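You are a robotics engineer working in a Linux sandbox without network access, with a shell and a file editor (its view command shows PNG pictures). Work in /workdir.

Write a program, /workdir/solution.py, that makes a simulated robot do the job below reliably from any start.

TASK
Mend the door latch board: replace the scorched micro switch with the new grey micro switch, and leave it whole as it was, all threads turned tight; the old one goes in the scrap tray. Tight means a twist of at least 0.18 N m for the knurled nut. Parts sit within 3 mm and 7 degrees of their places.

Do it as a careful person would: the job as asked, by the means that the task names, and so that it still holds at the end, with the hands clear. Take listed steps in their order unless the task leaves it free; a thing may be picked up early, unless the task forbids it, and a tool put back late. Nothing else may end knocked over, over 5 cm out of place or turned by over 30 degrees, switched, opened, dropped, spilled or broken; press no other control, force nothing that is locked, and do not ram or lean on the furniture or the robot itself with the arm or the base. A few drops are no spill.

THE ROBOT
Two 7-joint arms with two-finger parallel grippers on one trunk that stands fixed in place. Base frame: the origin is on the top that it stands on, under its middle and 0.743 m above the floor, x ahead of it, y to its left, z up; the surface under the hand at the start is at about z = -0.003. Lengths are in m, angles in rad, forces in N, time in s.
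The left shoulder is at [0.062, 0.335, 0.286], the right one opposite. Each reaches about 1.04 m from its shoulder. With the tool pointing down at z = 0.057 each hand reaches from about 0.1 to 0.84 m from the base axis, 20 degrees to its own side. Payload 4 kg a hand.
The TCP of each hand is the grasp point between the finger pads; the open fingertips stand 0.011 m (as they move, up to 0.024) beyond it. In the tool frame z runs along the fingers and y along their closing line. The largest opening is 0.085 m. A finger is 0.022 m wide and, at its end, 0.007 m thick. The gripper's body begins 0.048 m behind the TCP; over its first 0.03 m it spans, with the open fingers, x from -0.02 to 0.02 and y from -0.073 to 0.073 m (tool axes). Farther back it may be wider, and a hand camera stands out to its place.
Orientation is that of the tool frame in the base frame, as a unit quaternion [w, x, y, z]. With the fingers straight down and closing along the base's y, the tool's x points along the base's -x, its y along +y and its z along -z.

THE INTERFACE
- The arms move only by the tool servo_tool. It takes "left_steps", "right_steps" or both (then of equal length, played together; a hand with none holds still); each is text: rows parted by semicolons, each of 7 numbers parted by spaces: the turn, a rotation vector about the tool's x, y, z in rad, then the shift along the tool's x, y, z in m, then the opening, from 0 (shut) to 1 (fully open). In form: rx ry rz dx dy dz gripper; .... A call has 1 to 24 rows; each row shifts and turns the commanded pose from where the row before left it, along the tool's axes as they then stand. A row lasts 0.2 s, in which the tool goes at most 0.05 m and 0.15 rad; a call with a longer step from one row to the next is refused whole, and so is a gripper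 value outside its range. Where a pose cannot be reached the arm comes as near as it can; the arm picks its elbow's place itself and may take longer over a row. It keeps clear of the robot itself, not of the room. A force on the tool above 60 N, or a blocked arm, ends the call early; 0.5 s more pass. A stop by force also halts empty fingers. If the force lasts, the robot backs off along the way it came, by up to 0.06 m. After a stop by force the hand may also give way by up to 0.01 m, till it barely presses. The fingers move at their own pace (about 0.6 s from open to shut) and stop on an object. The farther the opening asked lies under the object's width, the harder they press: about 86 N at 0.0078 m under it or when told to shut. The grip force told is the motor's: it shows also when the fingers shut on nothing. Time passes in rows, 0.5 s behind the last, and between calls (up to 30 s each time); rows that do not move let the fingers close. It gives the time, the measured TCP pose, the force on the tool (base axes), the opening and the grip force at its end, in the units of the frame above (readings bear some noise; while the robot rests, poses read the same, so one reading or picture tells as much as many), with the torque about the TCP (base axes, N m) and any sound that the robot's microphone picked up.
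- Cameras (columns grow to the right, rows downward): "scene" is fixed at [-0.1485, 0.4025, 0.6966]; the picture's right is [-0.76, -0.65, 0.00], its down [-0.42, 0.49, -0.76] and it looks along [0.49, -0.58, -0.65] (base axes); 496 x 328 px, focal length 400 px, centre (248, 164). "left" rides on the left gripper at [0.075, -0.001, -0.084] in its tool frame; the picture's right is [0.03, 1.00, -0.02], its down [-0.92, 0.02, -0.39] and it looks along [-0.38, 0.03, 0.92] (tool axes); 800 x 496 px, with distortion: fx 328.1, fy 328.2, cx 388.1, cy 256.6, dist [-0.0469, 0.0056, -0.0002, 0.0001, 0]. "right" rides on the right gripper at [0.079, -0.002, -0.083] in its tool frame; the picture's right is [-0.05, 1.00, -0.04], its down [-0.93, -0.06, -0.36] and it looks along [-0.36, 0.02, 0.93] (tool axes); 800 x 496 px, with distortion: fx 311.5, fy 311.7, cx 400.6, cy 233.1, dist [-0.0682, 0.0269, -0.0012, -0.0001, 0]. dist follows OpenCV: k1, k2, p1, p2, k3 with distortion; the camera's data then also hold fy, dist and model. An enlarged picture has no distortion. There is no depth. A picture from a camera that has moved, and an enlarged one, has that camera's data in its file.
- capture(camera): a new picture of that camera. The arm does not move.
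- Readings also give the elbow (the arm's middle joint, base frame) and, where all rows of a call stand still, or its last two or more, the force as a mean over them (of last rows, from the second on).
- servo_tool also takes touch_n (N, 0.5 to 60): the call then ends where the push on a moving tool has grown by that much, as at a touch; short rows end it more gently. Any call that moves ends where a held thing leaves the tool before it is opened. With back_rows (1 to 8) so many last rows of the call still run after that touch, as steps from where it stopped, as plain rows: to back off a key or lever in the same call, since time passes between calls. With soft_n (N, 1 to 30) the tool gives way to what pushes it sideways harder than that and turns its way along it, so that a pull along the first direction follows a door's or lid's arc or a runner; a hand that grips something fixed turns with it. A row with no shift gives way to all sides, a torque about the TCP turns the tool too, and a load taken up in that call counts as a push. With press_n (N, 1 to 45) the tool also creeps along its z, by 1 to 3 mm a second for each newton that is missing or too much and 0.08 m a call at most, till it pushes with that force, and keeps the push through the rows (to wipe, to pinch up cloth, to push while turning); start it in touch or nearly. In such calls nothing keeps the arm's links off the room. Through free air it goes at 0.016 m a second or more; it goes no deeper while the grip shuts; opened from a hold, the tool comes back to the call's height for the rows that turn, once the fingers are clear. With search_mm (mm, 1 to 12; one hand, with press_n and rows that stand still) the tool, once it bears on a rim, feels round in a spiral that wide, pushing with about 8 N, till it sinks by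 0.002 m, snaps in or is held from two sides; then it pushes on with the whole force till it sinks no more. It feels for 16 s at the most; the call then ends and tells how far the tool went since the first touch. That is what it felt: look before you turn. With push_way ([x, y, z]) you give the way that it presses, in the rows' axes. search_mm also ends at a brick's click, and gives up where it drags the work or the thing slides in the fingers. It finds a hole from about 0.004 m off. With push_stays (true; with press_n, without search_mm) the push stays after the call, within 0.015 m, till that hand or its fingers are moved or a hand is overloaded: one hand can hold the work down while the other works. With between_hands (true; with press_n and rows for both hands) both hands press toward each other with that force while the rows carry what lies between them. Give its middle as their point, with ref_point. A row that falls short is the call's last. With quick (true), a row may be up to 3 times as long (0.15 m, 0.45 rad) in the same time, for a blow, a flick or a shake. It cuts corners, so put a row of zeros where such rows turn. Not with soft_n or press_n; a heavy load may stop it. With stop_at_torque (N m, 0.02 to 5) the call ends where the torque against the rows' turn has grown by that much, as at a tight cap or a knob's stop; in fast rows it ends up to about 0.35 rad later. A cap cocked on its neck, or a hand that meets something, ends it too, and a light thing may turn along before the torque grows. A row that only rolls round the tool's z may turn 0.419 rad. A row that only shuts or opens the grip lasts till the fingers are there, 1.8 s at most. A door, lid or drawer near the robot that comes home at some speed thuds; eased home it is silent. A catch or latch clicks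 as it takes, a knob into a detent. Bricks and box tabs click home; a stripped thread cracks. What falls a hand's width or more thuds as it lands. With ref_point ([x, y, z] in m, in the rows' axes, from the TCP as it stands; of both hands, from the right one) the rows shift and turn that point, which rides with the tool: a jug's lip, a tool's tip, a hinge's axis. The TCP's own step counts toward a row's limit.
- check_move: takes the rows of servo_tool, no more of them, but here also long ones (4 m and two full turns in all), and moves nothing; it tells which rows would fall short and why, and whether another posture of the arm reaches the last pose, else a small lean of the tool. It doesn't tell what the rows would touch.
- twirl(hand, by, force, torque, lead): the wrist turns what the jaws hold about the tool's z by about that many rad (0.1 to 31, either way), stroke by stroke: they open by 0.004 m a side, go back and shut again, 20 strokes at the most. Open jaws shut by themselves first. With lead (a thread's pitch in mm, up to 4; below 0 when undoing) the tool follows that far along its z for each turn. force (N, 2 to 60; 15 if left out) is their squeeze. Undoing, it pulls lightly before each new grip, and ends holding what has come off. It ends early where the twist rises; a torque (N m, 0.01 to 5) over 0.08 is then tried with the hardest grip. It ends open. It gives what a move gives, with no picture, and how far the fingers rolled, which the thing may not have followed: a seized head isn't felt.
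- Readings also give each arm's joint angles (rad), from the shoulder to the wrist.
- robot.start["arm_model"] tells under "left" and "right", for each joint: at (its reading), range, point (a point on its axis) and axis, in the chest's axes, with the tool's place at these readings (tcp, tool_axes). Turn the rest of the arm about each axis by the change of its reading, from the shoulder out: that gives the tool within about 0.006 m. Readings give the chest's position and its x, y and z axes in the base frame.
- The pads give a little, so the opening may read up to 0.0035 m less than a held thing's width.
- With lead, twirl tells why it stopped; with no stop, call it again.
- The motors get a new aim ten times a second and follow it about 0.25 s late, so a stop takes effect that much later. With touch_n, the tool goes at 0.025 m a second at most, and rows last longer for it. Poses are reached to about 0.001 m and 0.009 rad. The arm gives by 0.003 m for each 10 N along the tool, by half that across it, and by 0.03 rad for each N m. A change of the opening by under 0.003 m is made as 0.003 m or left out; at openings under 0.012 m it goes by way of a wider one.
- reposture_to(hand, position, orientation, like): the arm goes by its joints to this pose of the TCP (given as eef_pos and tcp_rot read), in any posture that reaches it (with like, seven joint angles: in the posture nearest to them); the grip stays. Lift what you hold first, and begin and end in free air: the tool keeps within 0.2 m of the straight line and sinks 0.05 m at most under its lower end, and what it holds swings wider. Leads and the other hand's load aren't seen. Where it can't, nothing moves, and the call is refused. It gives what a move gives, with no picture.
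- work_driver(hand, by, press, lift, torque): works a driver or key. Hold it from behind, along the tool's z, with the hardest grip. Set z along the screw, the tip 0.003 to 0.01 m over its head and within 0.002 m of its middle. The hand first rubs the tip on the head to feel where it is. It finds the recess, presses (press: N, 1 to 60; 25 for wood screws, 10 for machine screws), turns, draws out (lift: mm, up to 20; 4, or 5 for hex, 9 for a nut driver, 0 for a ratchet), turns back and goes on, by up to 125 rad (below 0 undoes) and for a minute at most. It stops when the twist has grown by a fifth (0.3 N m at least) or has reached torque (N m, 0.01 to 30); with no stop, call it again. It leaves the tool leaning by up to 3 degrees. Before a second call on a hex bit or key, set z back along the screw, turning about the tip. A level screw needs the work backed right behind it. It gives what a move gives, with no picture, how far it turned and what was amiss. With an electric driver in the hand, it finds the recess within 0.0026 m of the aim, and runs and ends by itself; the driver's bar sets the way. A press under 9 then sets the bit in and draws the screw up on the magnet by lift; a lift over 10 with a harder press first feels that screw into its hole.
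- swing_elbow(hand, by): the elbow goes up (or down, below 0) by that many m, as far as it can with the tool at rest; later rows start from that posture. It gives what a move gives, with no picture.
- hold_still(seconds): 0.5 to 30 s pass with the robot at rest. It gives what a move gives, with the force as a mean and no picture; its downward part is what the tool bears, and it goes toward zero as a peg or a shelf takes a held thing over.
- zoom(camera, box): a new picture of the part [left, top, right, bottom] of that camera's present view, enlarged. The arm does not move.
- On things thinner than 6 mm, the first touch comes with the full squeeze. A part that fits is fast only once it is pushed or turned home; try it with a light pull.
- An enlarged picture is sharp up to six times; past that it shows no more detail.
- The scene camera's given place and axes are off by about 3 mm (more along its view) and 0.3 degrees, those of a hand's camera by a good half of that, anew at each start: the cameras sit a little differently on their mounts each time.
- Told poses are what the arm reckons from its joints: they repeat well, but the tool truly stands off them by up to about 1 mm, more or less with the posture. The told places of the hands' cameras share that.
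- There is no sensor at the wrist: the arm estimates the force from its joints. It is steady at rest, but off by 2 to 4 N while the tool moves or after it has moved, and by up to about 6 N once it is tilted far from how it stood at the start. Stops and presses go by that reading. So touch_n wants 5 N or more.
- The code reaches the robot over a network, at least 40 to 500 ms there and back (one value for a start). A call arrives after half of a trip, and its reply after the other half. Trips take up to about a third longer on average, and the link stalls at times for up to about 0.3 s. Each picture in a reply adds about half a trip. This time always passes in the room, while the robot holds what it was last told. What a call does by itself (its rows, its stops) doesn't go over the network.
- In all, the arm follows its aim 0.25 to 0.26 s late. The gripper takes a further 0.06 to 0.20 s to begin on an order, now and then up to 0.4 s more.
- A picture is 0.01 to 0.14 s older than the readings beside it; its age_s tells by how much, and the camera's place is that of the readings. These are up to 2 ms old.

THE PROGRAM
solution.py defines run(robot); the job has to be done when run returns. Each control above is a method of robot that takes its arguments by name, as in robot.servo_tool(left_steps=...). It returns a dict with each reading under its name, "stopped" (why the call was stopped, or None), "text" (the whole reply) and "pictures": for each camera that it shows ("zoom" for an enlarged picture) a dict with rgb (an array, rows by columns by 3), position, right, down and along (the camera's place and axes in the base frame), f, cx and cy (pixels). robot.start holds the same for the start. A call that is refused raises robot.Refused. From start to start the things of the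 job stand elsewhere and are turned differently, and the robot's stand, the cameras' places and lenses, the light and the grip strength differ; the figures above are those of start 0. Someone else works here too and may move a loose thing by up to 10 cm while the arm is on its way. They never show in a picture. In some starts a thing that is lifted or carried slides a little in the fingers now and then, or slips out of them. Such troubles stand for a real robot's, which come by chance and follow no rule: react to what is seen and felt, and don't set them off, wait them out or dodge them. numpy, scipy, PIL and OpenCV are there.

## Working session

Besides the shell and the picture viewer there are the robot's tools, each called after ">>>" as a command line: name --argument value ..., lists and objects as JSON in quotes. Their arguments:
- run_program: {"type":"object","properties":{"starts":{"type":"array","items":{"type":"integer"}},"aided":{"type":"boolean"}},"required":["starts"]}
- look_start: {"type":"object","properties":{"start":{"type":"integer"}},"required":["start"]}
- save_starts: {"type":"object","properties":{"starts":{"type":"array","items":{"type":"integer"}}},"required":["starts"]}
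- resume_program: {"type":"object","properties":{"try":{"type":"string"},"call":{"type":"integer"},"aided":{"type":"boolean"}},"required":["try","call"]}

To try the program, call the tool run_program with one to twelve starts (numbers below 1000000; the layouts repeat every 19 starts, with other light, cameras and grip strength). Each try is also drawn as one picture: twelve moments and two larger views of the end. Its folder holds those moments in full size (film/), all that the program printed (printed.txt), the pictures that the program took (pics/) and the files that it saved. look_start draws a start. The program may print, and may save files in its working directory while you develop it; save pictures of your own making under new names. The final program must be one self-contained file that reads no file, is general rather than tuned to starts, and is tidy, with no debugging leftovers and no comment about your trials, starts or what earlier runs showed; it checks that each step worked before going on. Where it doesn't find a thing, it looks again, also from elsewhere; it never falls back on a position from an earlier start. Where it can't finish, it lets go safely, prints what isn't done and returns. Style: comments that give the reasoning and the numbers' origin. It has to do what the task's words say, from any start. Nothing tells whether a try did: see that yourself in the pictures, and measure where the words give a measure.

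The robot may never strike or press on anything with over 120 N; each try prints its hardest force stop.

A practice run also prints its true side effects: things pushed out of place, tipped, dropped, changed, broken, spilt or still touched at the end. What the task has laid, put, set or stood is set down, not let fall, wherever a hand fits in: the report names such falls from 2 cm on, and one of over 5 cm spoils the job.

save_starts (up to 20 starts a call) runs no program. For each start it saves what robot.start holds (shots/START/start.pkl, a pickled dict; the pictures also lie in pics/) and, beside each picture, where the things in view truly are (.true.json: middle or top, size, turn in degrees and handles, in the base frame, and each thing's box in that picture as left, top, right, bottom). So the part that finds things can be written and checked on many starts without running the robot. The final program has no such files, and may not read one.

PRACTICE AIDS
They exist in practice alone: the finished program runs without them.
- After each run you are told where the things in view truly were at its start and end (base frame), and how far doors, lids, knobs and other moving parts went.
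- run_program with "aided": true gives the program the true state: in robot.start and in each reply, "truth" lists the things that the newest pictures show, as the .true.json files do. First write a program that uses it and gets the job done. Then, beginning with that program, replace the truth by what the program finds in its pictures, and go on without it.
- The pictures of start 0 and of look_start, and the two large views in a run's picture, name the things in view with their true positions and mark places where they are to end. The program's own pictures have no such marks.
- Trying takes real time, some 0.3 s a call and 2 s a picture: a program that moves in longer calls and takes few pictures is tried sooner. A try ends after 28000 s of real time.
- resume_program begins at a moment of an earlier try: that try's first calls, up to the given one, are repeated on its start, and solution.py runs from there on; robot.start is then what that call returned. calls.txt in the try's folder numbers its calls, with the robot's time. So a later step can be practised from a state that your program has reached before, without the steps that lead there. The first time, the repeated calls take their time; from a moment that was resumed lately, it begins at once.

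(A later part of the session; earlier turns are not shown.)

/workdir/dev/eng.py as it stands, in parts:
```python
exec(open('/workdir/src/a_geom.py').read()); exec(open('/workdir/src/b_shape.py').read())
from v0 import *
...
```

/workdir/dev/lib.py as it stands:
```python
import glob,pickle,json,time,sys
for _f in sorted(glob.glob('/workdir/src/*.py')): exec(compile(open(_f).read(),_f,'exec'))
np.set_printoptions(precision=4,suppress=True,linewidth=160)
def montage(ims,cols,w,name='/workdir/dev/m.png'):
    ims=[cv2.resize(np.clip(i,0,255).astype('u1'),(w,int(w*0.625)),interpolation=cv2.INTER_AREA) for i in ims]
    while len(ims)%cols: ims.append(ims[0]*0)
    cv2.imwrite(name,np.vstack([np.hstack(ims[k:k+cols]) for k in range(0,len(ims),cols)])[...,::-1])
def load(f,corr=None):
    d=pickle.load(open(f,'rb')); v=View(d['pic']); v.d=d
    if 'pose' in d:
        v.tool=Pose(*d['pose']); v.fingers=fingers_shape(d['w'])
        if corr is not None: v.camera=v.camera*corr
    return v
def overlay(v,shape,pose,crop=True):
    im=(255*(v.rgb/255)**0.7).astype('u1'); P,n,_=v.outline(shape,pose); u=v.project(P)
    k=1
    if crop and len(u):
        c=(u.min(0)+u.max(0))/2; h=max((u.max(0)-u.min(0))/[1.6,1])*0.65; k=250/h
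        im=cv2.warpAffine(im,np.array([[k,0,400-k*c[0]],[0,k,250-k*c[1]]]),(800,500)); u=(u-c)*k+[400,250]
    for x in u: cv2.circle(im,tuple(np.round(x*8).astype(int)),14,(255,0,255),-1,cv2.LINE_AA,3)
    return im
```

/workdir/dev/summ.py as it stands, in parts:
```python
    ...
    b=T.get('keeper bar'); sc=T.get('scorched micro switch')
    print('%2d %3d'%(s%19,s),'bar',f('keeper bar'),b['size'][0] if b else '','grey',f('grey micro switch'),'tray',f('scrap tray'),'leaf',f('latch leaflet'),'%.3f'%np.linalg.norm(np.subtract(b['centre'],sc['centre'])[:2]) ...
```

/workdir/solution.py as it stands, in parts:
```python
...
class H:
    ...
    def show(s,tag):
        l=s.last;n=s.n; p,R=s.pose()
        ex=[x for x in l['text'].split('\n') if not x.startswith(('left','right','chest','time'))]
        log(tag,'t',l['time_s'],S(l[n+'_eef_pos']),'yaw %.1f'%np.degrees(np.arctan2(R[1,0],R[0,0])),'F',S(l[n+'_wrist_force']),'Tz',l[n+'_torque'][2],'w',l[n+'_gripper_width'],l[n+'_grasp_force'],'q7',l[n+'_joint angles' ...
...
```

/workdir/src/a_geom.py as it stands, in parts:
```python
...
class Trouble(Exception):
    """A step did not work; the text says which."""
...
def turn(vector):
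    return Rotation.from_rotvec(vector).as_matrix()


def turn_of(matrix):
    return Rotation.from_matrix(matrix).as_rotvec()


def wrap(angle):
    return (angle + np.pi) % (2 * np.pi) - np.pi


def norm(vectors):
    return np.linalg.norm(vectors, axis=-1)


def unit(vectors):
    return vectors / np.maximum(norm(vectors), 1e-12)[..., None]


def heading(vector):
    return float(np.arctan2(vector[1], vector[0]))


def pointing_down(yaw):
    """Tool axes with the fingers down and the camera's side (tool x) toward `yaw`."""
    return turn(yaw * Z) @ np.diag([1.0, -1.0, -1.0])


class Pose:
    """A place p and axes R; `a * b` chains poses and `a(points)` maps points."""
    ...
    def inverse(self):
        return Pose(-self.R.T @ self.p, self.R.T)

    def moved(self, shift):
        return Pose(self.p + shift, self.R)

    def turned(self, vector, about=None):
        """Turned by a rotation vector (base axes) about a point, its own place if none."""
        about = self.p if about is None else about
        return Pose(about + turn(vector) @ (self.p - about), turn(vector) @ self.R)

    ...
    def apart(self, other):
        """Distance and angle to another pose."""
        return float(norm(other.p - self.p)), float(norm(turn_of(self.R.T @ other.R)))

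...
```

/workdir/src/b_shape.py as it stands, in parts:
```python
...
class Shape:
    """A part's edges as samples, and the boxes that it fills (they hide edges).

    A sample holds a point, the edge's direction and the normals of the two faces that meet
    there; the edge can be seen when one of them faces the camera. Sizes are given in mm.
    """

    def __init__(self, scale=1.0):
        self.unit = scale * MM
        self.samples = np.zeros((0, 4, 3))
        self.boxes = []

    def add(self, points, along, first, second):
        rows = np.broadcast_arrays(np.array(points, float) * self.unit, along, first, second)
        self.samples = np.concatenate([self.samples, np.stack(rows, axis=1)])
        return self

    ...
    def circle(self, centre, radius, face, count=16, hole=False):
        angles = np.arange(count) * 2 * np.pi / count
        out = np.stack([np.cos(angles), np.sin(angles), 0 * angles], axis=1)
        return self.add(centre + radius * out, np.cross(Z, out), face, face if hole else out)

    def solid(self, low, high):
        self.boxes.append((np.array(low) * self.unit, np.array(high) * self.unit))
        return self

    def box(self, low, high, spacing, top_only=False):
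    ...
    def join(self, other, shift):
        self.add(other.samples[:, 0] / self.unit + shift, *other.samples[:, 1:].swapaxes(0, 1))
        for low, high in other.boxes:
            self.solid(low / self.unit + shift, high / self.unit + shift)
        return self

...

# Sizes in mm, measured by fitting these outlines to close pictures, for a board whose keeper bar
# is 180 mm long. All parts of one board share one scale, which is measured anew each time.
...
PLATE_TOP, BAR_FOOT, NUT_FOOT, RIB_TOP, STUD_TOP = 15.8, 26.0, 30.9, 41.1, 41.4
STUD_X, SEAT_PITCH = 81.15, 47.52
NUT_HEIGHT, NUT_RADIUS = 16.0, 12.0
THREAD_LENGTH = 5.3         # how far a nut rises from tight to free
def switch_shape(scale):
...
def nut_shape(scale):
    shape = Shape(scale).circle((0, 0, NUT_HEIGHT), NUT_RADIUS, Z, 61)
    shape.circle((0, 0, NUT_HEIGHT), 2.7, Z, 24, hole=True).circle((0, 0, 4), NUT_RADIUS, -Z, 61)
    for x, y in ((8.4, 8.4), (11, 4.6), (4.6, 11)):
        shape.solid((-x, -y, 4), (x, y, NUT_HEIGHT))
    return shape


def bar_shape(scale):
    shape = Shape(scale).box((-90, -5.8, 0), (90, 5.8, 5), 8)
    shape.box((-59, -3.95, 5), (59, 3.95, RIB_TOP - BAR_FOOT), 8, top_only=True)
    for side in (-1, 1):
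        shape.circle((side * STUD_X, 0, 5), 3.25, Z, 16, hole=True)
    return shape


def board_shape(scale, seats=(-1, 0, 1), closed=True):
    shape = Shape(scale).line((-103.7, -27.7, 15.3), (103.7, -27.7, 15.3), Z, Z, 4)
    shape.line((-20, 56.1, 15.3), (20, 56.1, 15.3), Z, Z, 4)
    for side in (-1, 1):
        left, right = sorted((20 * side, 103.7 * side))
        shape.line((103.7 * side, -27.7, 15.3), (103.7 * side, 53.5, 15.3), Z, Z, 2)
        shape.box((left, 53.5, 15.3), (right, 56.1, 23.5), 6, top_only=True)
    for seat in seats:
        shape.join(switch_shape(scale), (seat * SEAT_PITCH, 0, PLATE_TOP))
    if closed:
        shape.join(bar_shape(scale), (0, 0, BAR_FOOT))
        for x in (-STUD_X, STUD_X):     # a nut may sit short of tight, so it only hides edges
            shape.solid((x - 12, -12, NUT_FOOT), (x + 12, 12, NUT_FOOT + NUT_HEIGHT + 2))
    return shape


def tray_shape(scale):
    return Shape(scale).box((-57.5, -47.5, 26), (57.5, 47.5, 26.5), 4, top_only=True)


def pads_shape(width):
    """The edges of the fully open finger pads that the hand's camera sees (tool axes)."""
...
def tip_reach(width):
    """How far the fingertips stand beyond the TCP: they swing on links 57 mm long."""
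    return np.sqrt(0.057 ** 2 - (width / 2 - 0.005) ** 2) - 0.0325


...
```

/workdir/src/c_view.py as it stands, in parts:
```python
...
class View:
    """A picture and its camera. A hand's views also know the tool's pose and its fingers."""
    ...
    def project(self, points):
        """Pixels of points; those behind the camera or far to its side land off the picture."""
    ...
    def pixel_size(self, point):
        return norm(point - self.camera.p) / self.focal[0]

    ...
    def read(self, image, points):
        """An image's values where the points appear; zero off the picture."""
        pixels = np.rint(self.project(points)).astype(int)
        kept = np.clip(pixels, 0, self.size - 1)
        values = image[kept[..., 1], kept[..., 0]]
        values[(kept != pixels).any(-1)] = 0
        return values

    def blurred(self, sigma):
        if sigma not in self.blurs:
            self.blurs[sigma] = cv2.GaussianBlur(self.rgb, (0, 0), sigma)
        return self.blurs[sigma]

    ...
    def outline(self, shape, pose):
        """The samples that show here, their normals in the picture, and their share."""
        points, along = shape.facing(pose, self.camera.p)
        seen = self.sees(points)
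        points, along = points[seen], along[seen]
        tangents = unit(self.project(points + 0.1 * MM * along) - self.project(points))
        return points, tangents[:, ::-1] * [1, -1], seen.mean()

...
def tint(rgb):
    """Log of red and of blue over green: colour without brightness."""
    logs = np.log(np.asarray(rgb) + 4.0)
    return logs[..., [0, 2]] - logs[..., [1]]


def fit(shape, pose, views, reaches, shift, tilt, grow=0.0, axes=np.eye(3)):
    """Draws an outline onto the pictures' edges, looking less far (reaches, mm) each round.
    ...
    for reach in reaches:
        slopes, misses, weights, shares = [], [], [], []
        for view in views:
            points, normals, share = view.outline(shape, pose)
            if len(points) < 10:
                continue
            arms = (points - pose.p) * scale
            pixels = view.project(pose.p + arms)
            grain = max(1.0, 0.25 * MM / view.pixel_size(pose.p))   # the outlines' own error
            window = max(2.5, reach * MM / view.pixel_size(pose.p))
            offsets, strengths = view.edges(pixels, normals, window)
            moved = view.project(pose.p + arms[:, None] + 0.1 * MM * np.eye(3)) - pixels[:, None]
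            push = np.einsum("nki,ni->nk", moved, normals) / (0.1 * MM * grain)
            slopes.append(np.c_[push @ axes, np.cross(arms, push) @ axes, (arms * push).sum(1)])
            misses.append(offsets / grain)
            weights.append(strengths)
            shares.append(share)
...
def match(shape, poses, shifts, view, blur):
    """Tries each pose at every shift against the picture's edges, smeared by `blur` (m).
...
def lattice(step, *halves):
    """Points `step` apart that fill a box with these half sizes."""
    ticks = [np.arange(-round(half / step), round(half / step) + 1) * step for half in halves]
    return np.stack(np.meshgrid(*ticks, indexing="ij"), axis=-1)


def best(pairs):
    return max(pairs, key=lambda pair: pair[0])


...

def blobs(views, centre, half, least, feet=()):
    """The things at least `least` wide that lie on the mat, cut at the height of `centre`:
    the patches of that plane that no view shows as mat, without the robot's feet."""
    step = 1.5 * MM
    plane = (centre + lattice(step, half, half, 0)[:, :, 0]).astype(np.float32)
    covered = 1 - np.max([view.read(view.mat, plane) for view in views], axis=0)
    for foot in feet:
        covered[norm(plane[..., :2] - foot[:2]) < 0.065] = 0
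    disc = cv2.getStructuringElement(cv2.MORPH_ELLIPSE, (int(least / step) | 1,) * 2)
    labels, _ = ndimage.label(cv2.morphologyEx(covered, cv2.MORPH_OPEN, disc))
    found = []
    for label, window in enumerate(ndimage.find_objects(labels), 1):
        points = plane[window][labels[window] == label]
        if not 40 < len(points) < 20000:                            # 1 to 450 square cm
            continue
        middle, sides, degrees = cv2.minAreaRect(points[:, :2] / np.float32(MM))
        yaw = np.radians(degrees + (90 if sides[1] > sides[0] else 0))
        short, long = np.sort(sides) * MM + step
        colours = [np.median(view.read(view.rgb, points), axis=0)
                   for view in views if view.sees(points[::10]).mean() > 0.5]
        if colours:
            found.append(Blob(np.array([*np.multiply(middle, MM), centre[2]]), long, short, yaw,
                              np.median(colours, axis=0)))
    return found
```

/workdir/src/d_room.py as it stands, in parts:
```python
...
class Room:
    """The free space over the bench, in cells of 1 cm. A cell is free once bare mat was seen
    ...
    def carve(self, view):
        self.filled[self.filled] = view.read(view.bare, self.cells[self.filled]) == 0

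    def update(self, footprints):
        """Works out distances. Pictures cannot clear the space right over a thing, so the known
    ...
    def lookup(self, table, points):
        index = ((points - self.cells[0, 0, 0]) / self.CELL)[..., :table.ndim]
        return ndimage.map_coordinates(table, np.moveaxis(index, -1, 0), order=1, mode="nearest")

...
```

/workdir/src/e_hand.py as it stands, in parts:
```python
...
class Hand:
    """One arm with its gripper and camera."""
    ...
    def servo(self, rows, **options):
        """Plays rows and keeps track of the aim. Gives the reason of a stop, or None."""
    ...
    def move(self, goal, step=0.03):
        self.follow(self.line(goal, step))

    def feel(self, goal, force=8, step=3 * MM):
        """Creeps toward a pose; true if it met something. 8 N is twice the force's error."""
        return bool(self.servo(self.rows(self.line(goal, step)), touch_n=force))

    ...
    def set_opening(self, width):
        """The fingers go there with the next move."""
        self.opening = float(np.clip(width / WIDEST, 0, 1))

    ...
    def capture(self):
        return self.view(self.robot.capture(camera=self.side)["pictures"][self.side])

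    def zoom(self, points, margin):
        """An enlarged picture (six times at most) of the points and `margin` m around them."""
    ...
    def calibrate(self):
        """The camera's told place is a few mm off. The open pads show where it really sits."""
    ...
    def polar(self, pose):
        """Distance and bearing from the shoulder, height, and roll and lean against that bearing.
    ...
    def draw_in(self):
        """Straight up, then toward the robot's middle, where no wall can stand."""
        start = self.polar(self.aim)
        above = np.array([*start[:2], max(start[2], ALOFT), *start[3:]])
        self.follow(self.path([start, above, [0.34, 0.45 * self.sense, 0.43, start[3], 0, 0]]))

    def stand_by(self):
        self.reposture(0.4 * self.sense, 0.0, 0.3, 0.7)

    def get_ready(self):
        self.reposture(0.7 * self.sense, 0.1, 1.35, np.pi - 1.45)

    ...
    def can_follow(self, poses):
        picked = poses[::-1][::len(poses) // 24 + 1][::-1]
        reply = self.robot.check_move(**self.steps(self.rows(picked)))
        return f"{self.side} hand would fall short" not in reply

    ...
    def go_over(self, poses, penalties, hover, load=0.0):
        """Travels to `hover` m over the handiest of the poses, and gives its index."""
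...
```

```bash
cd /workdir && python3 - <<'E'
s=open('src/c_view.py').read()
s=s.replace("def blobs(views, centre, half, least, feet=()):","def blobs(views, masks, centre, least, feet):")
s=s.replace('''    """The things at least `least` wide that lie on the mat, cut at the height of `centre`:
    the patches of that plane that no view shows as mat, without the robot's feet."""''','''    """Patches at least `least` wide of the level plane round `centre` that no view's mask
    rules out, without the robot's feet."""''')
s=s.replace("lattice(step, half, half, 0)","lattice(step, 0.5, 0.5, 0)")
s=s.replace("[view.read(view.mat, plane) for view in views]","[view.read(mask, plane) for view, mask in zip(views, masks)]")
s=s.replace("max(1.0, 0.25 * MM / view.pixel_size(pose.p))   # the outlines' own error","max(1.0, shape.error / view.pixel_size(pose.p))")
open('src/c_view.py','w').write(s)
s=open('src/b_shape.py').read()
s=s.replace('''    def __init__(self, scale=1.0):
        self.unit = scale * MM''','''    def __init__(self, scale=1.0, error=0.25):
        self.unit, self.error = scale * MM, error * MM''')
s=s.replace("Sizes are given in mm.","Sizes are given in mm,\n    as is `error`, by which the real edges may depart from these.")
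s=s.replace('''def tray_shape(scale):
    return Shape(scale).box(''','''def tray_shape():
    return Shape(error=2).box(''')
s=s.replace("Shape(scale).circle((0, 0, NUT_HEIGHT), NUT_RADIUS, Z, 61)","Shape(scale, 0.35).circle((0, 0, NUT_HEIGHT), NUT_RADIUS, Z, 61)")
open('src/b_shape.py','w').write(s)
E
cat > src/f_parts.py <<'E'


# ------------------------------------------------------ the things of the job

class Thing:
    """A thing's outline, the box round it, and where it was last seen."""

    rests = [np.eye(3)]         # the ways in which it can lie
    passing = 0.5               # share of the outline that must lie on edges

    def __init__(self, name, shape, pose=None):
        self.name, self.shape, self.pose = name, shape, pose
        self.low, self.high = shape.samples[:, 0].min(0) * [1, 1, 0], shape.samples[:, 0].max(0)
        self.corners = np.array(list(itertools.product(*zip(self.low, self.high))))
        self.middle, self.size = (self.low + self.high) / 2, self.high - self.low

    def lying(self, axes, centre, ground):
        """Its pose when it lies at that height with these axes, its middle over `centre`."""
        pose = Pose(centre - axes @ self.middle, axes)
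        return pose.moved((ground - pose(self.corners)[:, 2].min()) * Z)

    def covers(self, point, margin):
        local = self.pose.inverse()([*point[:2], self.pose(self.middle)[2]])
        return bool(((local > self.low - margin) & (local < self.high + margin))[:2].all())

    def background(self, view):
        return view.mat

    def resembles(self, blob):
        """Seen aslant, a thing looks wider by up to its height."""
        height, short, long = np.sort(self.size)
        return (0.6 * long < blob.long < 1.15 * long + 1.2 * height
                and 0.55 * short < blob.short < 1.15 * short + 1.5 * height)


class Tray(Thing):
    def background(self, view):
        return (tint(view.blurred(1))[..., 0] < 0.5).astype(np.uint8)      # all that is not red


class Part(Thing):
    """A part of the board. `home` is its pose on the board, `lead_in` the length of the pins or
    studs that it goes over, and `grip` the tool's pose in its frame while it is held."""

    round = False

    def __init__(self, name, shape, board, home, lead_in):
        self.home, self.lead_in = Pose(np.multiply(home, shape.unit)), lead_in * shape.unit
        self.grip = None
        super().__init__(name, shape, board.pose * self.home)

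    def grasps(self, ground):
        """(tool pose, jaw, penalty) for the ways to take it, upright or leaning about the line
        on which the fingers close. A jaw is that line, its middle and the part's width there."""
        found = []
        for line, middle, width, penalty in self.jaws():
            jaw = line, np.multiply(middle, self.shape.unit), width * self.shape.unit
            if abs(self.pose.R[2] @ line) > 0.4:
                continue
            for side, lean in itertools.product((-1, 1), np.arange(-4, 5) * np.pi / 16):
                axes = pointing_down(heading(self.pose.R @ line) + side * np.pi / 2) @ turn(lean * Y)
                tips = self.pose(jaw[1]) + 3 * MM * axes[:, 2]
                # The pads' corners (5 mm round, 6 mm out) stay 1.5 mm off the ground.
                tips[2] = max(tips[2], ground + (6.5 + 6 * abs(np.sin(lean)) - 5 * np.cos(lean)) * MM)
                found.append((Pose(tips - tip_reach(jaw[2]) * axes[:, 2], axes), jaw,
                              penalty + (lean != 0) + 2 * abs(lean)))
        return found


class Switch(Part):
    rests = [turn(quarter * np.pi / 2 * Y) for quarter in range(4)] + [turn(-np.pi / 2 * X)]

    def __init__(self, name, board, scale, seat):
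        super().__init__(name, switch_shape(scale), board, (seat * SEAT_PITCH, 0, PLATE_TOP), 6.5)

    def jaws(self):
        """Taken toward the terminals, the pads do not press the plunger."""
        return [(X, (0, -4.5, 5), 15.7, 0), (Z, (0, -4.5, 5), 10.1, 0), (Y, (0, -4.4, 5), 36.4, 4)]

    def resembles(self, blob):
        return super().resembles(blob) and np.abs(tint(blob.colour)).max() < 0.8


class Bar(Part):
    def __init__(self, board, scale):
        super().__init__("keeper bar", bar_shape(scale), board, (0, 0, BAR_FOOT), STUD_TOP - BAR_FOOT)

    def jaws(self):
        return [(Y, (0, 0, 9.7), 7.9, 0)]


class Nut(Part):
    rests = [turn(quarter * np.pi / 2 * Y) for quarter in range(3)]
    round = True
    passing = 0.35              # its edges are dark on dark

    def __init__(self, name, board, scale, side):
        super().__init__(name, nut_shape(scale), board, (side * STUD_X, 0, NUT_FOOT + THREAD_LENGTH),
                         STUD_TOP - NUT_FOOT - THREAD_LENGTH)

    def jaws(self):
        level = unit(np.cross(self.pose.R[2], Z))
        upright = abs(self.pose.R[2, 2]) > 0.9
        lines = [turn(k * np.pi / 8 * Z) @ X for k in range(8)] if upright else [level]
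        return [(line, (0, 0, 10), 2 * NUT_RADIUS, 0) for line in lines]
E
cat > src/g_job.py <<'E'


# ----------------------------------------------------------------- the job

HOVER = 0.03        # from this far over a grasp the camera sees the whole part past the fingers
SLACK = 0.012       # how much wider than a part the fingers open
PITCH = 0.8 * MM    # the studs are M5
TWIST = 0.3         # N m, well over the 0.18 that is asked


class Job:
    def __init__(self, robot):
        self.robot = robot
        self.hand, self.idle = Hand(robot, "left"), Hand(robot, "right")
        self.room = self.hand.room = self.idle.room = Room(-0.003, [self.hand.shoulder, self.idle.shoulder])
        self.board, self.tray = None, Tray("scrap tray", tray_shape())
        self.parts, self.on_board, self.held = [], set(), None

    # -- looking

    def note_things(self):
        things = [self.board, self.tray, *(p for p in self.parts if p not in self.on_board)]
        self.room.update([(t.pose, t.low[:2], t.high[:2], t.size[2]) for t in things
                          if t is not None and t.pose is not None and t is not self.held])

    def look_down_on(self, point, height):
        """A whole picture with the camera about `height` over a point of the bench."""
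        hand, poses, penalties = self.hand, [], []
        for roll, rise, aside in itertools.product(
                np.arange(-2, 2.1, 0.5), (0, 0.1, 0.2), (0 * X, X, -X, Y, -Y)):
            axes = pointing_down(heading(point - hand.shoulder) + roll) @ turn(0.15 * Y)
            place = point + (height + rise) * Z + 0.08 * aside - axes @ hand.mount.p
            poses.append(hand.leaned(Pose([*place[:2], min(place[2], ALOFT)], axes)))
            penalties.append(5 * rise + 0.5 * norm(aside) + 2 * norm(turn_of(axes.T @ poses[-1].R)))
        if not self.held:
            hand.set_opening(WIDEST)
        hand.go_over(poses, penalties, 0, self.load())
        view = hand.capture()
        self.room.carve(view)
        self.note_things()
        return view

    def lookouts(self):
        """Points of the bench over which the board and its surroundings show."""
        return self.board.pose([(0.22, -0.03, 0), (0.08, 0.1, 0), (-0.1, 0.1, 0), (-0.28, 0, 0),
                                (0, -0.1, 0)])

    def find_board(self):
        hand, views, calibrated = self.hand, [], False
        # These places lie close to the robot; the lean lets the camera see far beyond them.
        for x, y, lean in ((0.3, 0.1, 0.25), (0.28, -0.1, 0.3), (0.42, 0, 0.4), (0.22, -0.14, 0.5)):
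            axes = pointing_down(heading([x, y, 0] - hand.shoulder)) @ turn(lean * Y)
            hand.go_over([Pose([x, y, ALOFT], axes)], [0], 0)
            calibrated = calibrated or hand.calibrate()
            views.append(hand.capture())
            self.room.carve(views[-1])
            found = [(0, None, 1)]
            for used in (views[-1:], views)[:len(views)]:
                masks = [view.mat for view in used]
                for blob in blobs(used, masks, np.array([0.35, 0, 0.012]), 0.04, self.room.feet):
                    if 0.16 < blob.long < 0.28 and 0.06 < blob.short < 0.13:
                        for flip, scale in itertools.product((0, np.pi), (0.94, 1.0, 1.07)):
                            pose = Pose(blob.centre, turn((blob.yaw + flip) * Z)) * Pose([0, -0.014, -0.015])
                            pose, grown, score = fit(board_shape(scale), pose, views, (12, 8, 6, 4, 3),
                                                     (15, 15, 2), (0, 0, 0.1), 0.04)
                            found.append((score, pose, scale * grown))
            score, pose, scale = best(found)
            log('board?', [round(f[0], 2) for f in found], calibrated)  #DEV
            if score > 0.58 and calibrated:
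                self.board = Thing("board", board_shape(scale), pose)
                return views
        raise Trouble("the latch board was not found")

    def measure_board(self, views, reaches):
        """Views from several places settle its height and its scale together."""
        board = self.board
        pose, grown, score = fit(board.shape, board.pose, views, reaches, (5, 5, 5), (0, 0, 0.03), 0.03)
        shown('board', views[-1], board_shape(board.shape.unit / MM * grown), pose, score, board.shape.unit / MM * grown * 180)  #DEV
        if score < 0.35:
            raise Trouble("the latch board could not be measured")
        self.board = Thing("board", board_shape(board.shape.unit / MM * grown), pose)

    def survey(self):
        for hand in (self.idle, self.hand):
            hand.draw_in()
        self.idle.stand_by()
        self.hand.get_ready()
        self.room.carve(View(self.robot.capture(camera="scene")["pictures"]["scene"]))
        views = self.find_board()
        for point in self.lookouts():
            with contextlib.suppress(Trouble):
                views.append(self.look_down_on(point, 0.46))
        self.measure_board(views, (8, 6, 4, 3, 3))
        close = []
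        for x in (-0.07, 0.07):
            views.append(self.look_down_on(self.board.pose([x, -0.01, 0]), 0.25))
            close.append(self.hand.zoom(self.board.pose(self.board.corners), 0.005))
        self.measure_board(close, (4, 3, 2, 1.5, 1, 1))
        board, scale = self.board, self.board.shape.unit / MM
        self.nuts = [Nut(f"{name} nut", board, scale, side) for name, side in (("first", -1), ("second", 1))]
        self.bar = Bar(board, scale)
        self.switches = [Switch("switch", board, scale, seat) for seat in (-1, 0, 1)]
        self.new = Switch("new switch", board, scale, 0)
        self.new.pose = None
        self.on_board = {*self.nuts, self.bar, *self.switches}
        self.parts = [*self.nuts, self.bar, *self.switches, self.new]
        for thing in (self.tray, self.new):
            self.find(thing, views)

    def candidates(self, thing, view):
        """Blobs of its size that are not some other known thing, the nearest first."""
        centre = np.array([*view.camera.p[:2], self.board.pose.p[2] + 0.7 * thing.size[2]])
        others = [t for t in (self.board, *self.parts) if t is not thing and t.pose is not None]
        found = blobs([view], [thing.background(view)], centre, 0.3 * thing.size[:2].min(), self.room.feet)
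        return sorted((b for b in found if thing.resembles(b) and not any(t.covers(b.centre, 0) for t in others)),
                      key=lambda blob: norm(blob.centre - centre))

    def recognise(self, thing, blob):
        """Tries the thing's outline, lying in each of its ways, on a close picture of the blob."""
        radius = thing.size.max() / 2
        view = self.hand.zoom(blob.centre, radius + 0.01)
        blur = max(MM, thing.shape.error)
        shifts = lattice(1.5 * blur, 6 * blur, 6 * blur, 0).reshape(-1, 3)
        starts = []
        for rest, quarter in itertools.product(thing.rests, range(4)):
            yaws = blob.yaw + quarter * np.pi / 2 + np.linspace(-8, 8, 9) * MM / radius
            poses = [thing.lying(turn(yaw * Z) @ rest, blob.centre, self.board.pose.p[2]) for yaw in yaws]
            starts.append(best(match(thing.shape, poses, shifts, view, blur)))
        fits = [fit(thing.shape, pose, [view], np.array([2, 1.5, 1, 0.7]) * blur / MM, (2, 2, 1), (0, 0, 0.1))
                for _, pose in sorted(starts, key=lambda pair: -pair[0])[:8]]
        pose, _, score = max(fits, key=lambda result: result[2])
        shown('recognise ' + thing.name, view, thing.shape, pose, score, [round(f[2], 2) for f in fits])  #DEV
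        if score > thing.passing:
            thing.pose = pose
            self.note_things()
        return score > thing.passing

    def find(self, thing, views=()):
        """Looks where the thing was, then from over the whole bench, and closely at each hint."""
        stops = [(self.board.pose(point), 0.46) for point in lattice(0.3, 0.3, 0, 0).reshape(-1, 3) - 0.2 * Y]
        stops[:0] = [(point, 0.46) for point in self.lookouts()]
        if thing.pose is not None:
            stops.insert(0, (thing.pose.p, 0.3))
        hints, visited = [b.centre for view in views for b in self.candidates(thing, view)], []
        while stops or hints:
            # The place that most views agree on comes first.
            hints.sort(key=lambda a, hints=tuple(hints): sum(norm(a - b) < 0.02 for b in hints))
            point, height = (hints[-1], 0.3) if hints else stops.pop(0)
            visited += hints[-1:]
            with contextlib.suppress(Trouble):
                for blob in self.candidates(thing, self.look_down_on(point, height))[:4]:
                    if norm(blob.centre - point) < 0.2 and self.recognise(thing, blob):
                        return
                    hints.append(blob.centre)
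            hints = [a for a in hints if all(norm(a - b) > 0.04 for b in visited)
                     and norm(a - self.board.pose.p) < 0.5 and len(visited) < 6]
        raise Trouble(f"the {thing.name} was not found")

    def sight(self, thing, tilt=0.0):
        """Measures a thing anew from where the hand is; false if it is no longer there."""
        view = self.hand.zoom(thing.pose(thing.corners), 6 * MM)
        reaches = np.array([3, 2, 1.5, 0.8, 0.3]) + 2 * thing.shape.error / MM
        pose, _, score = fit(thing.shape, thing.pose, [view], reaches, (2, 2, 1), (tilt, tilt, 0.1))
        shown('sight ' + thing.name, view, thing.shape, pose, score, (pose.p - thing.pose.p) / MM)  #DEV
        if score > thing.passing:
            thing.pose = Pose(pose.p, thing.pose.R) if isinstance(thing, Nut) and pose.R[2, 2] > 0.9 else pose
        return score > thing.passing

    def sight_board(self, part):
        """Measures the board from over a part's home, which cancels the arm's own error there."""
        board, scale = self.board, self.board.shape.unit / MM
        seats = [round(p.home.p[0] / board.shape.unit / SEAT_PITCH) for p in self.on_board if isinstance(p, Switch)]
        shape = board_shape(scale, seats, self.bar in self.on_board, nuts=False)
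        view = self.hand.zoom((board.pose * part.home)(part.corners), 0.035)
        pose, _, score = fit(shape, board.pose, [view], (2, 1.5, 1, 0.7), (1, 1, 0.3), (0, 0, 0.003))
        shown('board near ' + part.name, view, shape, pose, score, ((pose * part.home).p - (board.pose * part.home).p) / MM)  #DEV
        return pose if score > 0.3 else board.pose

    def sight_held(self):
        """Measures how the part sits between the pads: it can slide and pivot along them."""
        part, hand = self.held, self.hand
        if hand.width > self.held_width - 2 * MM:
            view = hand.zoom((hand.pose * part.grip.inverse())(part.corners), 8 * MM)
            start = view.tool * part.grip.inverse()
            for _ in range(2):
                pose, _, score = fit(part.shape, start, [view], (2, 1.5, 1, 0.7), (1.5, 0.5, 0.7),
                                     (0.01, 0.04, 0 if part.round else 0.01), axes=view.tool.R)
                shown('held ' + part.name, view, part.shape, pose, score, view.tool.R.T @ (pose.p - start.p) / MM, view.tool.R.T @ turn_of(pose.R @ start.R.T))  #DEV
                if score > part.passing - 0.1:
                    part.pose, part.grip = pose, pose.inverse() * view.tool
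                    return
                pivots = [start.turned(angle * view.tool.R[:, 1], view.tool(0.02 * Z))
                          for angle in np.linspace(-0.5, 0.5, 25)]
                shifts = lattice(1.5 * MM, 9 * MM, 0, 4.5 * MM).reshape(-1, 3) @ view.tool.R.T
                _, start = best(match(part.shape, pivots, shifts, view, MM))
            raise Trouble(f"the {part.name} sits badly in the fingers")
        self.held = None
        raise Trouble(f"the {part.name} slipped out of the fingers")

    def is_home(self, part):
        """Within half of what the task allows (3 mm and 7 degrees)."""
        distance, angle = part.pose.apart(self.board.pose * part.home)
        return distance < 2 * MM and (part.pose.R[2, 2] > 0.99 if part.round else angle < 0.08)

    # -- taking and putting

    def load(self):
        return self.held.size.max() / 2 if self.held else 0.0

    def close_on(self, part, jaw):
        """Shuts the fingers, which centres and squares the part between them."""
        hand, (line, middle, width) = self.hand, jaw
        hand.grip(width - 7 * MM)
        if abs(hand.width - width) > 3 * MM:
            raise Trouble(f"the fingers missed the {part.name}")
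        inside = hand.pose.inverse() * part.pose
        line, middle = inside.R @ line, inside(middle)
        inside = inside.turned(np.cross(line, Y) * np.sign(line[1]), middle).moved(-middle[1] * Y)
        part.grip, self.held, self.held_width = inside.inverse(), part, hand.width

    def lift(self):
        part, hand = self.held, self.hand
        if part in self.on_board and hand.feel(hand.aim.moved((part.lead_in + 3 * MM) * Z), 20):
            raise Trouble(f"the {part.name} does not lift off")
        self.on_board.discard(part)
        hand.move(hand.aim.moved(0.02 * Z), 0.01)
        self.note_things()
        self.sight_held()

    def let_go(self):
        self.hand.grip(self.hand.width + SLACK)
        self.held = None
        self.hand.move(self.hand.leaned(self.hand.aim.moved(HOVER * Z)), 0.01)

    def take(self, part):
        hand = self.hand
        for _ in range(3):
            ground = part.pose(part.corners)[:, 2].min()
            poses, jaws, penalties = zip(*part.grasps(ground))
            leaned = [hand.leaned(pose) for pose in poses]
            penalties = np.add(penalties, [100 * a.apart(b)[1] ** 2 for a, b in zip(poses, leaned)])
            hand.set_opening(max(jaw[2] for jaw in jaws) + SLACK)
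            index = hand.go_over(leaned, penalties, HOVER)
            grip = part.pose.inverse() * leaned[index]
            if self.sight(part):
                break
            self.on_board.discard(part)
            self.find(part)
        else:
            raise Trouble(f"the {part.name} is never where it was seen")
        hand.set_opening(jaws[index][2] + SLACK)
        hand.move((part.pose * grip).moved(0.014 * Z))
        if hand.feel(part.pose * grip) and hand.pose.apart(part.pose * grip)[0] > 3 * MM:
            raise Trouble(f"the fingers met something over the {part.name}")
        self.close_on(part, jaws[index])
        self.lift()

    def set_down(self, place, lead_in=0.0):
        """Lowers the held part until it bears, and lets go only if it has come all the way."""
        part, hand = self.held, self.hand
        goal = hand.leaned(place * part.grip)
        sag = place(part.corners)[:, 2].min() - (goal * part.grip.inverse())(part.corners)[:, 2].min()
        goal = goal.moved(sag * Z)
        for _ in range(2 if lead_in else 1):            # the second go trims the aim
            hand.move(goal.moved((lead_in + 5 * MM) * Z), 0.015)
        hand.feel(goal.moved(-6 * MM * Z), step=2 * MM)
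        log('set down', (hand.pose.p - goal.p) / MM)  #DEV
        if lead_in and hand.pose.p[2] > goal.p[2] + 2 * MM:
            hand.servo(np.zeros((3, 6)), press_n=12, search_mm=3, push_way=(-hand.aim.R[2]).tolist())
            log('searched', (hand.pose.p - goal.p) / MM)  #DEV
        if hand.pose.p[2] > goal.p[2] + (2 if lead_in else 4) * MM:
            raise Trouble(f"the {part.name} does not go down")
        pose = hand.pose * part.grip.inverse()
        part.pose = Pose([*pose.p[:2], place.p[2]], place.R)
        self.let_go()

    def park(self):
        """Sets the held part down on bare mat, near its home and with room for the fingers."""
        part, room = self.held, self.room
        home = self.board.pose * part.home
        spots = room.ground[::2, ::2].reshape(-1, 3)
        spots = spots[norm(spots - home.p) < 0.35]
        axis = part.middle + np.linspace(-0.5, 0.5, 9)[:, None] * part.size * (part.size == part.size.max())
        places, penalties = [], []
        for angle in np.arange(-6, 6) * np.pi / 6:
            axes = turn(angle * Z) @ (self.level(part) if part.round else home.R)
            space = room.lookup(room.spare_ground, spots[:, None] + (axis - part.middle) @ axes.T).min(1)
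            costs = 5 * norm(spots - home.p) + 100 * np.maximum(0.045 - space, 0) + 0.1 * abs(angle)
            for index in np.argsort(costs)[:25]:
                if space[index] > 0.02:
                    places.append(part.lying(axes, spots[index], self.board.pose.p[2]))
                    penalties.append(costs[index])
        if not places:
            raise Trouble(f"there is no room to set the {part.name} down")
        index = self.hand.go_over([place * part.grip for place in places], penalties, 0.015, self.load())
        self.sight_held()
        self.set_down(places[index])
        self.note_things()
        if not self.sight(part):
            self.find(part)

    def level(self, part):
        return turn(part.pose.yaw * Z)

    def fit_in(self, part):
        """Brings a part to its home on the board."""
        self.take(part)
        spins = [Pose(R=turn(k * np.pi / 8 * Z)) for k in range(16 if part.round else 1)]
        poses = [self.board.pose * part.home * spin * part.grip for spin in spins]
        log('fit_in costs', self.hand.costs(poses, self.load()).min(), poses[0].R[2, 2])  #DEV
        if not part.round and (self.hand.costs(poses, self.load()).min() > 3 or poses[0].R[2, 2] > -0.95):
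            self.park()
            self.take(part)
            poses = [self.board.pose * part.home * spin * part.grip for spin in spins]
        index = self.hand.go_over(poses, np.zeros(len(poses)), part.lead_in + 0.025, self.load())
        board = self.sight_board(part)
        self.sight_held()
        self.set_down(board * part.home * spins[index], part.lead_in)
        self.on_board.add(part)
        if not (self.sight(part, tilt=0 if part.round else 0.03) and self.is_home(part)):
            raise Trouble(f"the {part.name} does not sit in its place")

    def scrap(self, part):
        self.take(part)
        tray = self.tray
        for _ in range(3):
            places = [part.lying(turn(k * np.pi / 6 * Z), 0 * Z, 4 * MM) for k in range(12)]
            poses = [tray.pose * place * part.grip for place in places]
            index = self.hand.go_over([self.hand.leaned(pose) for pose in poses], np.zeros(12), 0.08, self.load())
            if self.sight(tray):
                self.sight_held()
                self.set_down(tray.pose * places[index])
                self.sight(part)
                return
            self.find(tray)
        raise Trouble("the scrap tray is never where it was seen")

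    # -- the nuts

    def nut_tool(self, nut, yaw):
        """The tool round a nut on its stud, with the fingertips 1.5 mm over the bar's rib."""
        height = self.board.pose.p[2] + RIB_TOP * nut.shape.unit + 1.5 * MM + tip_reach(nut.size[0])
        return Pose([*nut.pose.p[:2], height], pointing_down(yaw))

    def over_nut(self, nut):
        """Goes over a nut, finds how far the hand can turn there, and centres on the nut as seen
        from both ends of that stroke. Gives the yaws of the two ends."""
        hand = self.hand
        yaws = heading(nut.pose.p - hand.shoulder) + np.arange(-24, 25) * 0.1
        gaps = hand.gaps([self.nut_tool(nut, yaw) for yaw in yaws])
        for margin in np.arange(0.016, -0.1, -0.002):
            runs, _ = ndimage.label(gaps > margin)
            free = yaws[runs == np.bincount(runs, minlength=2)[1:].argmax() + 1]
            if len(free) > 12:
                break
        middle = free.mean()
        hand.set_opening(nut.size[0] + SLACK)
        hand.go_over([self.nut_tool(nut, middle)], [0], 0.02)
        ends = []
        for end in (free[0], free[-1]):
            while abs(end - middle) > 0.3 and not hand.can_follow(
                    [self.nut_tool(nut, yaw) for yaw in np.linspace(middle, end, 12)]):
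                end -= 0.15 * np.sign(end - middle)
            ends.append(end)
        log('stroke', margin, free[[0, -1]], ends, (gaps[::3] / MM).astype(int))  #DEV
        views = []
        for yaw in (middle + min(ends[1] - middle, 1.2), middle + max(ends[0] - middle, -1.2)):
            self.roll_to(nut, yaw, 0.02)
            views.append(hand.zoom(nut.pose(nut.corners), 8 * MM))
        fits = [fit(nut.shape, nut.pose.moved(rise * MM * Z), views, (2.5, 2, 1.5, 1, 0.7), (2, 2, 2), (0, 0, 0))
                for rise in (0, 2)]
        pose, _, score = max(fits, key=lambda result: result[2])
        shown('on stud ' + nut.name, views[-1], nut.shape, pose, score, (self.board.pose.inverse()(pose.p) - nut.home.p) / MM)  #DEV
        if score < nut.passing:
            raise Trouble(f"the {nut.name} is not on its stud")
        nut.pose = pose
        return ends

    def roll_to(self, nut, yaw, height=0.0):
        hand = self.hand
        goal = self.nut_tool(nut, yaw).moved(height * Z)
        stopped = hand.roll(hand.polar(goal)[3] - hand.polar(hand.aim)[3])
        if stopped:
            raise Trouble(stopped)
        hand.move(goal, 0.005)

    def undo(self, nut):
        hand = self.hand
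        thread = THREAD_LENGTH * nut.shape.unit
        nut.pose = (self.board.pose * nut.home).moved(-thread * Z)
        first, last = self.over_nut(nut)
        rise = (last - first) / (2 * np.pi) * PITCH
        for stroke in range(1, int(2 * thread / rise)):
            self.roll_to(nut, first)
            hand.grip(0)
            stopped = hand.roll(last - first, rise)
            if stopped or abs(hand.width - nut.size[0]) > 3 * MM:
                raise Trouble(stopped or f"the fingers lost the {nut.name}")
            if stroke * rise > thread + 0.3 * MM:
                # On a nut that is still fast the arm gives instead, with a pull of about 9 N.
                before = hand.pose.p[2]
                hand.servo([[0, 0, 0, 0, 0, -3 * MM], [0] * 6])
                if hand.pose.p[2] - before > 2 * MM:
                    break
                hand.servo([[0, 0, 0, 0, 0, 3 * MM]])
            hand.grip(nut.size[0] + 0.008)
        else:
            raise Trouble(f"the {nut.name} does not come off")
        height = (self.board.pose * nut.home).p[2] + hand.pose.p[2] - before
        nut.pose = Pose([*nut.pose.p[:2], height], nut.pose.R)
        nut.grip, self.held, self.held_width = nut.pose.inverse() * hand.pose, nut, hand.width
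        self.lift()
        self.park()

    def scorched(self):
        """The darkest of the three switches: the others are of a bright colour."""
        self.look_down_on(self.board.pose.p, 0.25)
        view = self.hand.zoom([switch.pose(switch.corners) for switch in self.switches], 0.01)
        face = lattice(MM, 5 * MM, 10 * MM, 0).reshape(-1, 3) + self.new.high[2] * Z
        light = [np.median(view.read(view.rgb, switch.pose(face)).max(1)) for switch in self.switches]
        log('light', light)  #DEV
        return self.switches[int(np.argmin(light))]

    def work(self):
        self.survey()
        for nut in self.nuts:
            self.undo(nut)
        self.take(self.bar)
        self.park()
        old = self.scorched()
        old.name, self.new.home = "scorched switch", old.home
        self.scrap(old)
        for part in (self.new, self.bar, self.nuts[0]):
            self.fit_in(part)
        self.over_nut(self.nuts[0])
        self.roll_to(self.nuts[0], self.hand.aim.yaw)


def run(robot):
    Job(robot).work()
E
cat > dev/wrap.py <<'E'


# ======== development wrapper (not part of the final program)
import pickle, time, traceback
np.set_printoptions(precision=3, suppress=True, linewidth=200, legacy='1.25')
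_LOG = open('log.txt', 'w'); _S = dict(n=0, truth={}, last=None)
def _f(a):
    if isinstance(a, (float, np.floating)): return '%.4g' % a
    if isinstance(a, (list, tuple, np.ndarray)): return '[' + ' '.join(_f(x) for x in np.round(np.ravel(a), 3)) + ']'
    return str(a)
def log(*a): print('   ', *map(_f, a), file=_LOG, flush=True)
def shown(tag, v, shape, pose, score, *more):
    im = (255 * (v.rgb / 255) ** 0.7).astype('u1'); P, n, _ = v.outline(shape, pose)
    for x in v.project(P): cv2.circle(im, tuple(np.round(x * 8).astype(int)), 12, (255, 0, 255), -1, cv2.LINE_AA, 3)
    cv2.putText(im, '%d %s %.2f' % (_S['n'], tag, score), (5, 485), 0, 0.9, (255, 255, 0), 2)
    cv2.imwrite('o%03d_%s.jpg' % (_S['n'], tag.replace(' ', '_')), im[..., ::-1], [cv2.IMWRITE_JPEG_QUALITY, 80])
    lo, hi = shape.samples[:, 0].min(0) * [1, 1, 0], shape.samples[:, 0].max(0); c = pose((lo + hi) / 2)
    key = 'keeper' if tag.startswith('board') or 'bar' in tag else 'nut' if 'nut' in tag else 'tray' if 'tray' in tag else 'micro'
    if tag.startswith('board'): c = pose([0, 0, 33.55 * shape.unit])
    T = [t for t in _S['truth'] if key in t['name'] and 'centre' in t]; e = ''
    if T and 'near' not in tag:
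        t = min(T, key=lambda t: norm(t['centre'] - c)); e = 'ERR %s yaw %.1f/%s tilt %.1f/%s' % (_f(np.round((c - t['centre']) / MM, 1)), np.degrees(wrap(pose.yaw - (np.pi / 2 if key == 'micro' else 0))), t['yaw'], np.degrees(np.arccos(min(1, pose.R[2, 2]))), t['tilt'])
        if tag == 'board': e += ' size %s' % t['size'][0]
    log(tag, 'score %.2f' % score, pose.p, *[np.round(m, 2) for m in more], e)
class _Spy:
    def __init__(s, r): s._r = r; s.start = r.start; s.Refused = r.Refused
    def __getattr__(s, name):
        def call(**k):
            try: r = getattr(s._r, name)(**k)
            except s.Refused as e:
                print('REFUSED', name, e, file=_LOG, flush=True); raise
            _S['n'] += 1
            if r.get('pictures'): _S['truth'] = r.get('truth') or []
            side = 'right' if 'right_steps' in k or k.get('hand') == 'right' else 'left'
            o = {a: b for a, b in k.items() if a not in ('left_steps', 'right_steps', 'hand', 'position', 'orientation', 'like', 'push_way')}
            if name in ('capture', 'zoom'): return r
            if name == 'check_move':
                if 'short' in r['text'] and side + ' hand would fall short' in r: print(_S['n'], 'check', r['text'][:230], file=_LOG, flush=True)
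                return r
            rows = k.get(side + '_steps', '').split(';')
            ex = [x[:300] for x in r['text'].split('\n') if not x.startswith(('left', 'right', 'chest', 'time'))]
            print(_S['n'], 't%.0f' % r['time_s'], name[:5], side[0], len(rows), rows[-1][-6:-2], o or '', _f(np.array(r[side + '_eef_pos']) * 1e3), 'F', _f(r[side + '_wrist_force']), 'Tz', r[side + '_torque'][2], 'w', r[side + '_gripper_width'], r[side + '_grasp_force'], 'q3,7', _f(np.round(r[side + '_joint angles'][2::4], 2)), ex or '', file=_LOG, flush=True)
            return r
        return call
_view = Hand.view; _VIEWS = {}
def _keep(self, picture):
    v = _view(self, picture); _VIEWS[_S['n']] = (v.camera.p, v.camera.R, v.tool.p, v.tool.R, self.width, _S['truth']); return v
Hand.view = _keep
_run = run
def run(robot):
    try: _run(_Spy(robot))
    except Exception:
        print(traceback.format_exc(), file=_LOG, flush=True); print(traceback.format_exc()[-300:])
    finally:
        log('cpu', time.process_time()); pickle.dump(_VIEWS, open('views.pkl', 'wb'))
E
cat > dev/build.py <<'E'
import sys,glob,re
s=''.join(open(f).read() for f in sorted(glob.glob('/workdir/src/*.py')))
if 'final' in sys.argv: s=''.join(l for l in s.splitlines(True) if '#DEV' not in l)
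else:
    s+=''.join(open(f).read() for f in sys.argv[1:] if f.endswith('.py'))+open('/workdir/dev/wrap.py').read()
compile(s,'solution.py','exec'); open('/workdir/solution.py','w').write(s); print(s.count('\n'),'lines')
E
python3 - <<'E'
s=open('/workdir/src/b_shape.py').read()
s=s.replace("seats=(-1, 0, 1), closed=True","seats=(-1, 0, 1), bar=True, nuts=True")
a=s.index("    if closed:"); b=s.index("def tray_shape")
s=s[:a]+'''    if bar:
        shape.join(bar_shape(scale), (0, 0, BAR_FOOT))
    for x in (-STUD_X, STUD_X):
        if nuts:                        # a nut may sit short of tight, so it only hides edges
            shape.solid((x - 12, -12, NUT_FOOT), (x + 12, 12, NUT_FOOT + NUT_HEIGHT + 2))
        else:
            shape.circle((x, 0, STUD_TOP), 1.5, Z, 24, hole=True)
    return shape


'''+s[b:]
open('/workdir/src/b_shape.py','w').write(s)
E
cat > dev/x_survey.py <<'E'

def run(robot):
    j=Job(robot); j.survey()
    for nut in j.nuts:
        nut.pose=nut.pose.moved(-5.3*MM*Z); j.over_nut(nut)
    j.take(j.new); j.park()
E
python3 dev/build.py dev/x_survey.py
```

```text
1413 lines
```

>>> run_program --starts '[3]' --aided true

```text
start 3: the program ran to its end; ended at 142 s after 81 calls; force stops 0; side effects: none; picture: runs/010_start3/film.png
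truly, at the start (base frame, m): cam lever middle [0.303, -0.127, 0.015], turned -84.0 degrees; cam lever middle [0.313, -0.225, 0.015], turned -84.0 degrees; red micro switch middle [0.255, -0.119, 0.014], turned -174.0 degrees; grey micro switch middle [0.154, -0.155, -0.002], turned -150.0 degrees; blue micro switch middle [0.266, -0.219, 0.014], turned -174.0 degrees; keeper bar middle [0.265, -0.167, 0.028], turned -84.0 degrees; knurled nut middle [0.256, -0.082, 0.033], turned -84.0 degrees; knurled nut middle [0.274, -0.253, 0.034], turned 12.0 degrees; scorched micro switch middle [0.26, -0.169, 0.014], turned -174.0 degrees; latch scrap top [0.292, 0.098, -0.004], turned -84.0 degrees; cleaner bottle middle [0.273, -0.449, 0.118], turned 102.0 degrees; latch leaflet middle [0.548, -0.096, 0.131], turned -77.0 degrees; scrap tray middle [0.292, 0.098, 0.006], turned -84.0 degrees; switch carton middle [0.55, 0.275, 0.025], turned -78.0 degrees
truly, at the end (base frame, m): cam lever middle [0.303, -0.127, 0.015], turned -84.0 degrees; cam lever middle [0.313, -0.225, 0.015], turned -84.0 degrees; red micro switch middle [0.255, -0.119, 0.014], turned -174.0 degrees; grey micro switch middle [0.16, -0.08, -0.002], turned -144.0 degrees; blue micro switch middle [0.266, -0.219, 0.014], turned -174.0 degrees; keeper bar middle [0.265, -0.167, 0.028], turned -84.0 degrees; knurled nut middle [0.256, -0.082, 0.033], turned -84.0 degrees; knurled nut middle [0.274, -0.253, 0.034], turned 12.0 degrees; scorched micro switch middle [0.26, -0.169, 0.014], turned -174.0 degrees; latch scrap top [0.292, 0.098, -0.004], turned -84.0 degrees; scrap tray middle [0.292, 0.098, 0.006], turned -84.0 degrees; latch leaflet middle [0.548, -0.096, 0.131], turned -77.0 degrees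; cleaner bottle middle [0.273, -0.449, 0.118], turned 102.0 degrees
```

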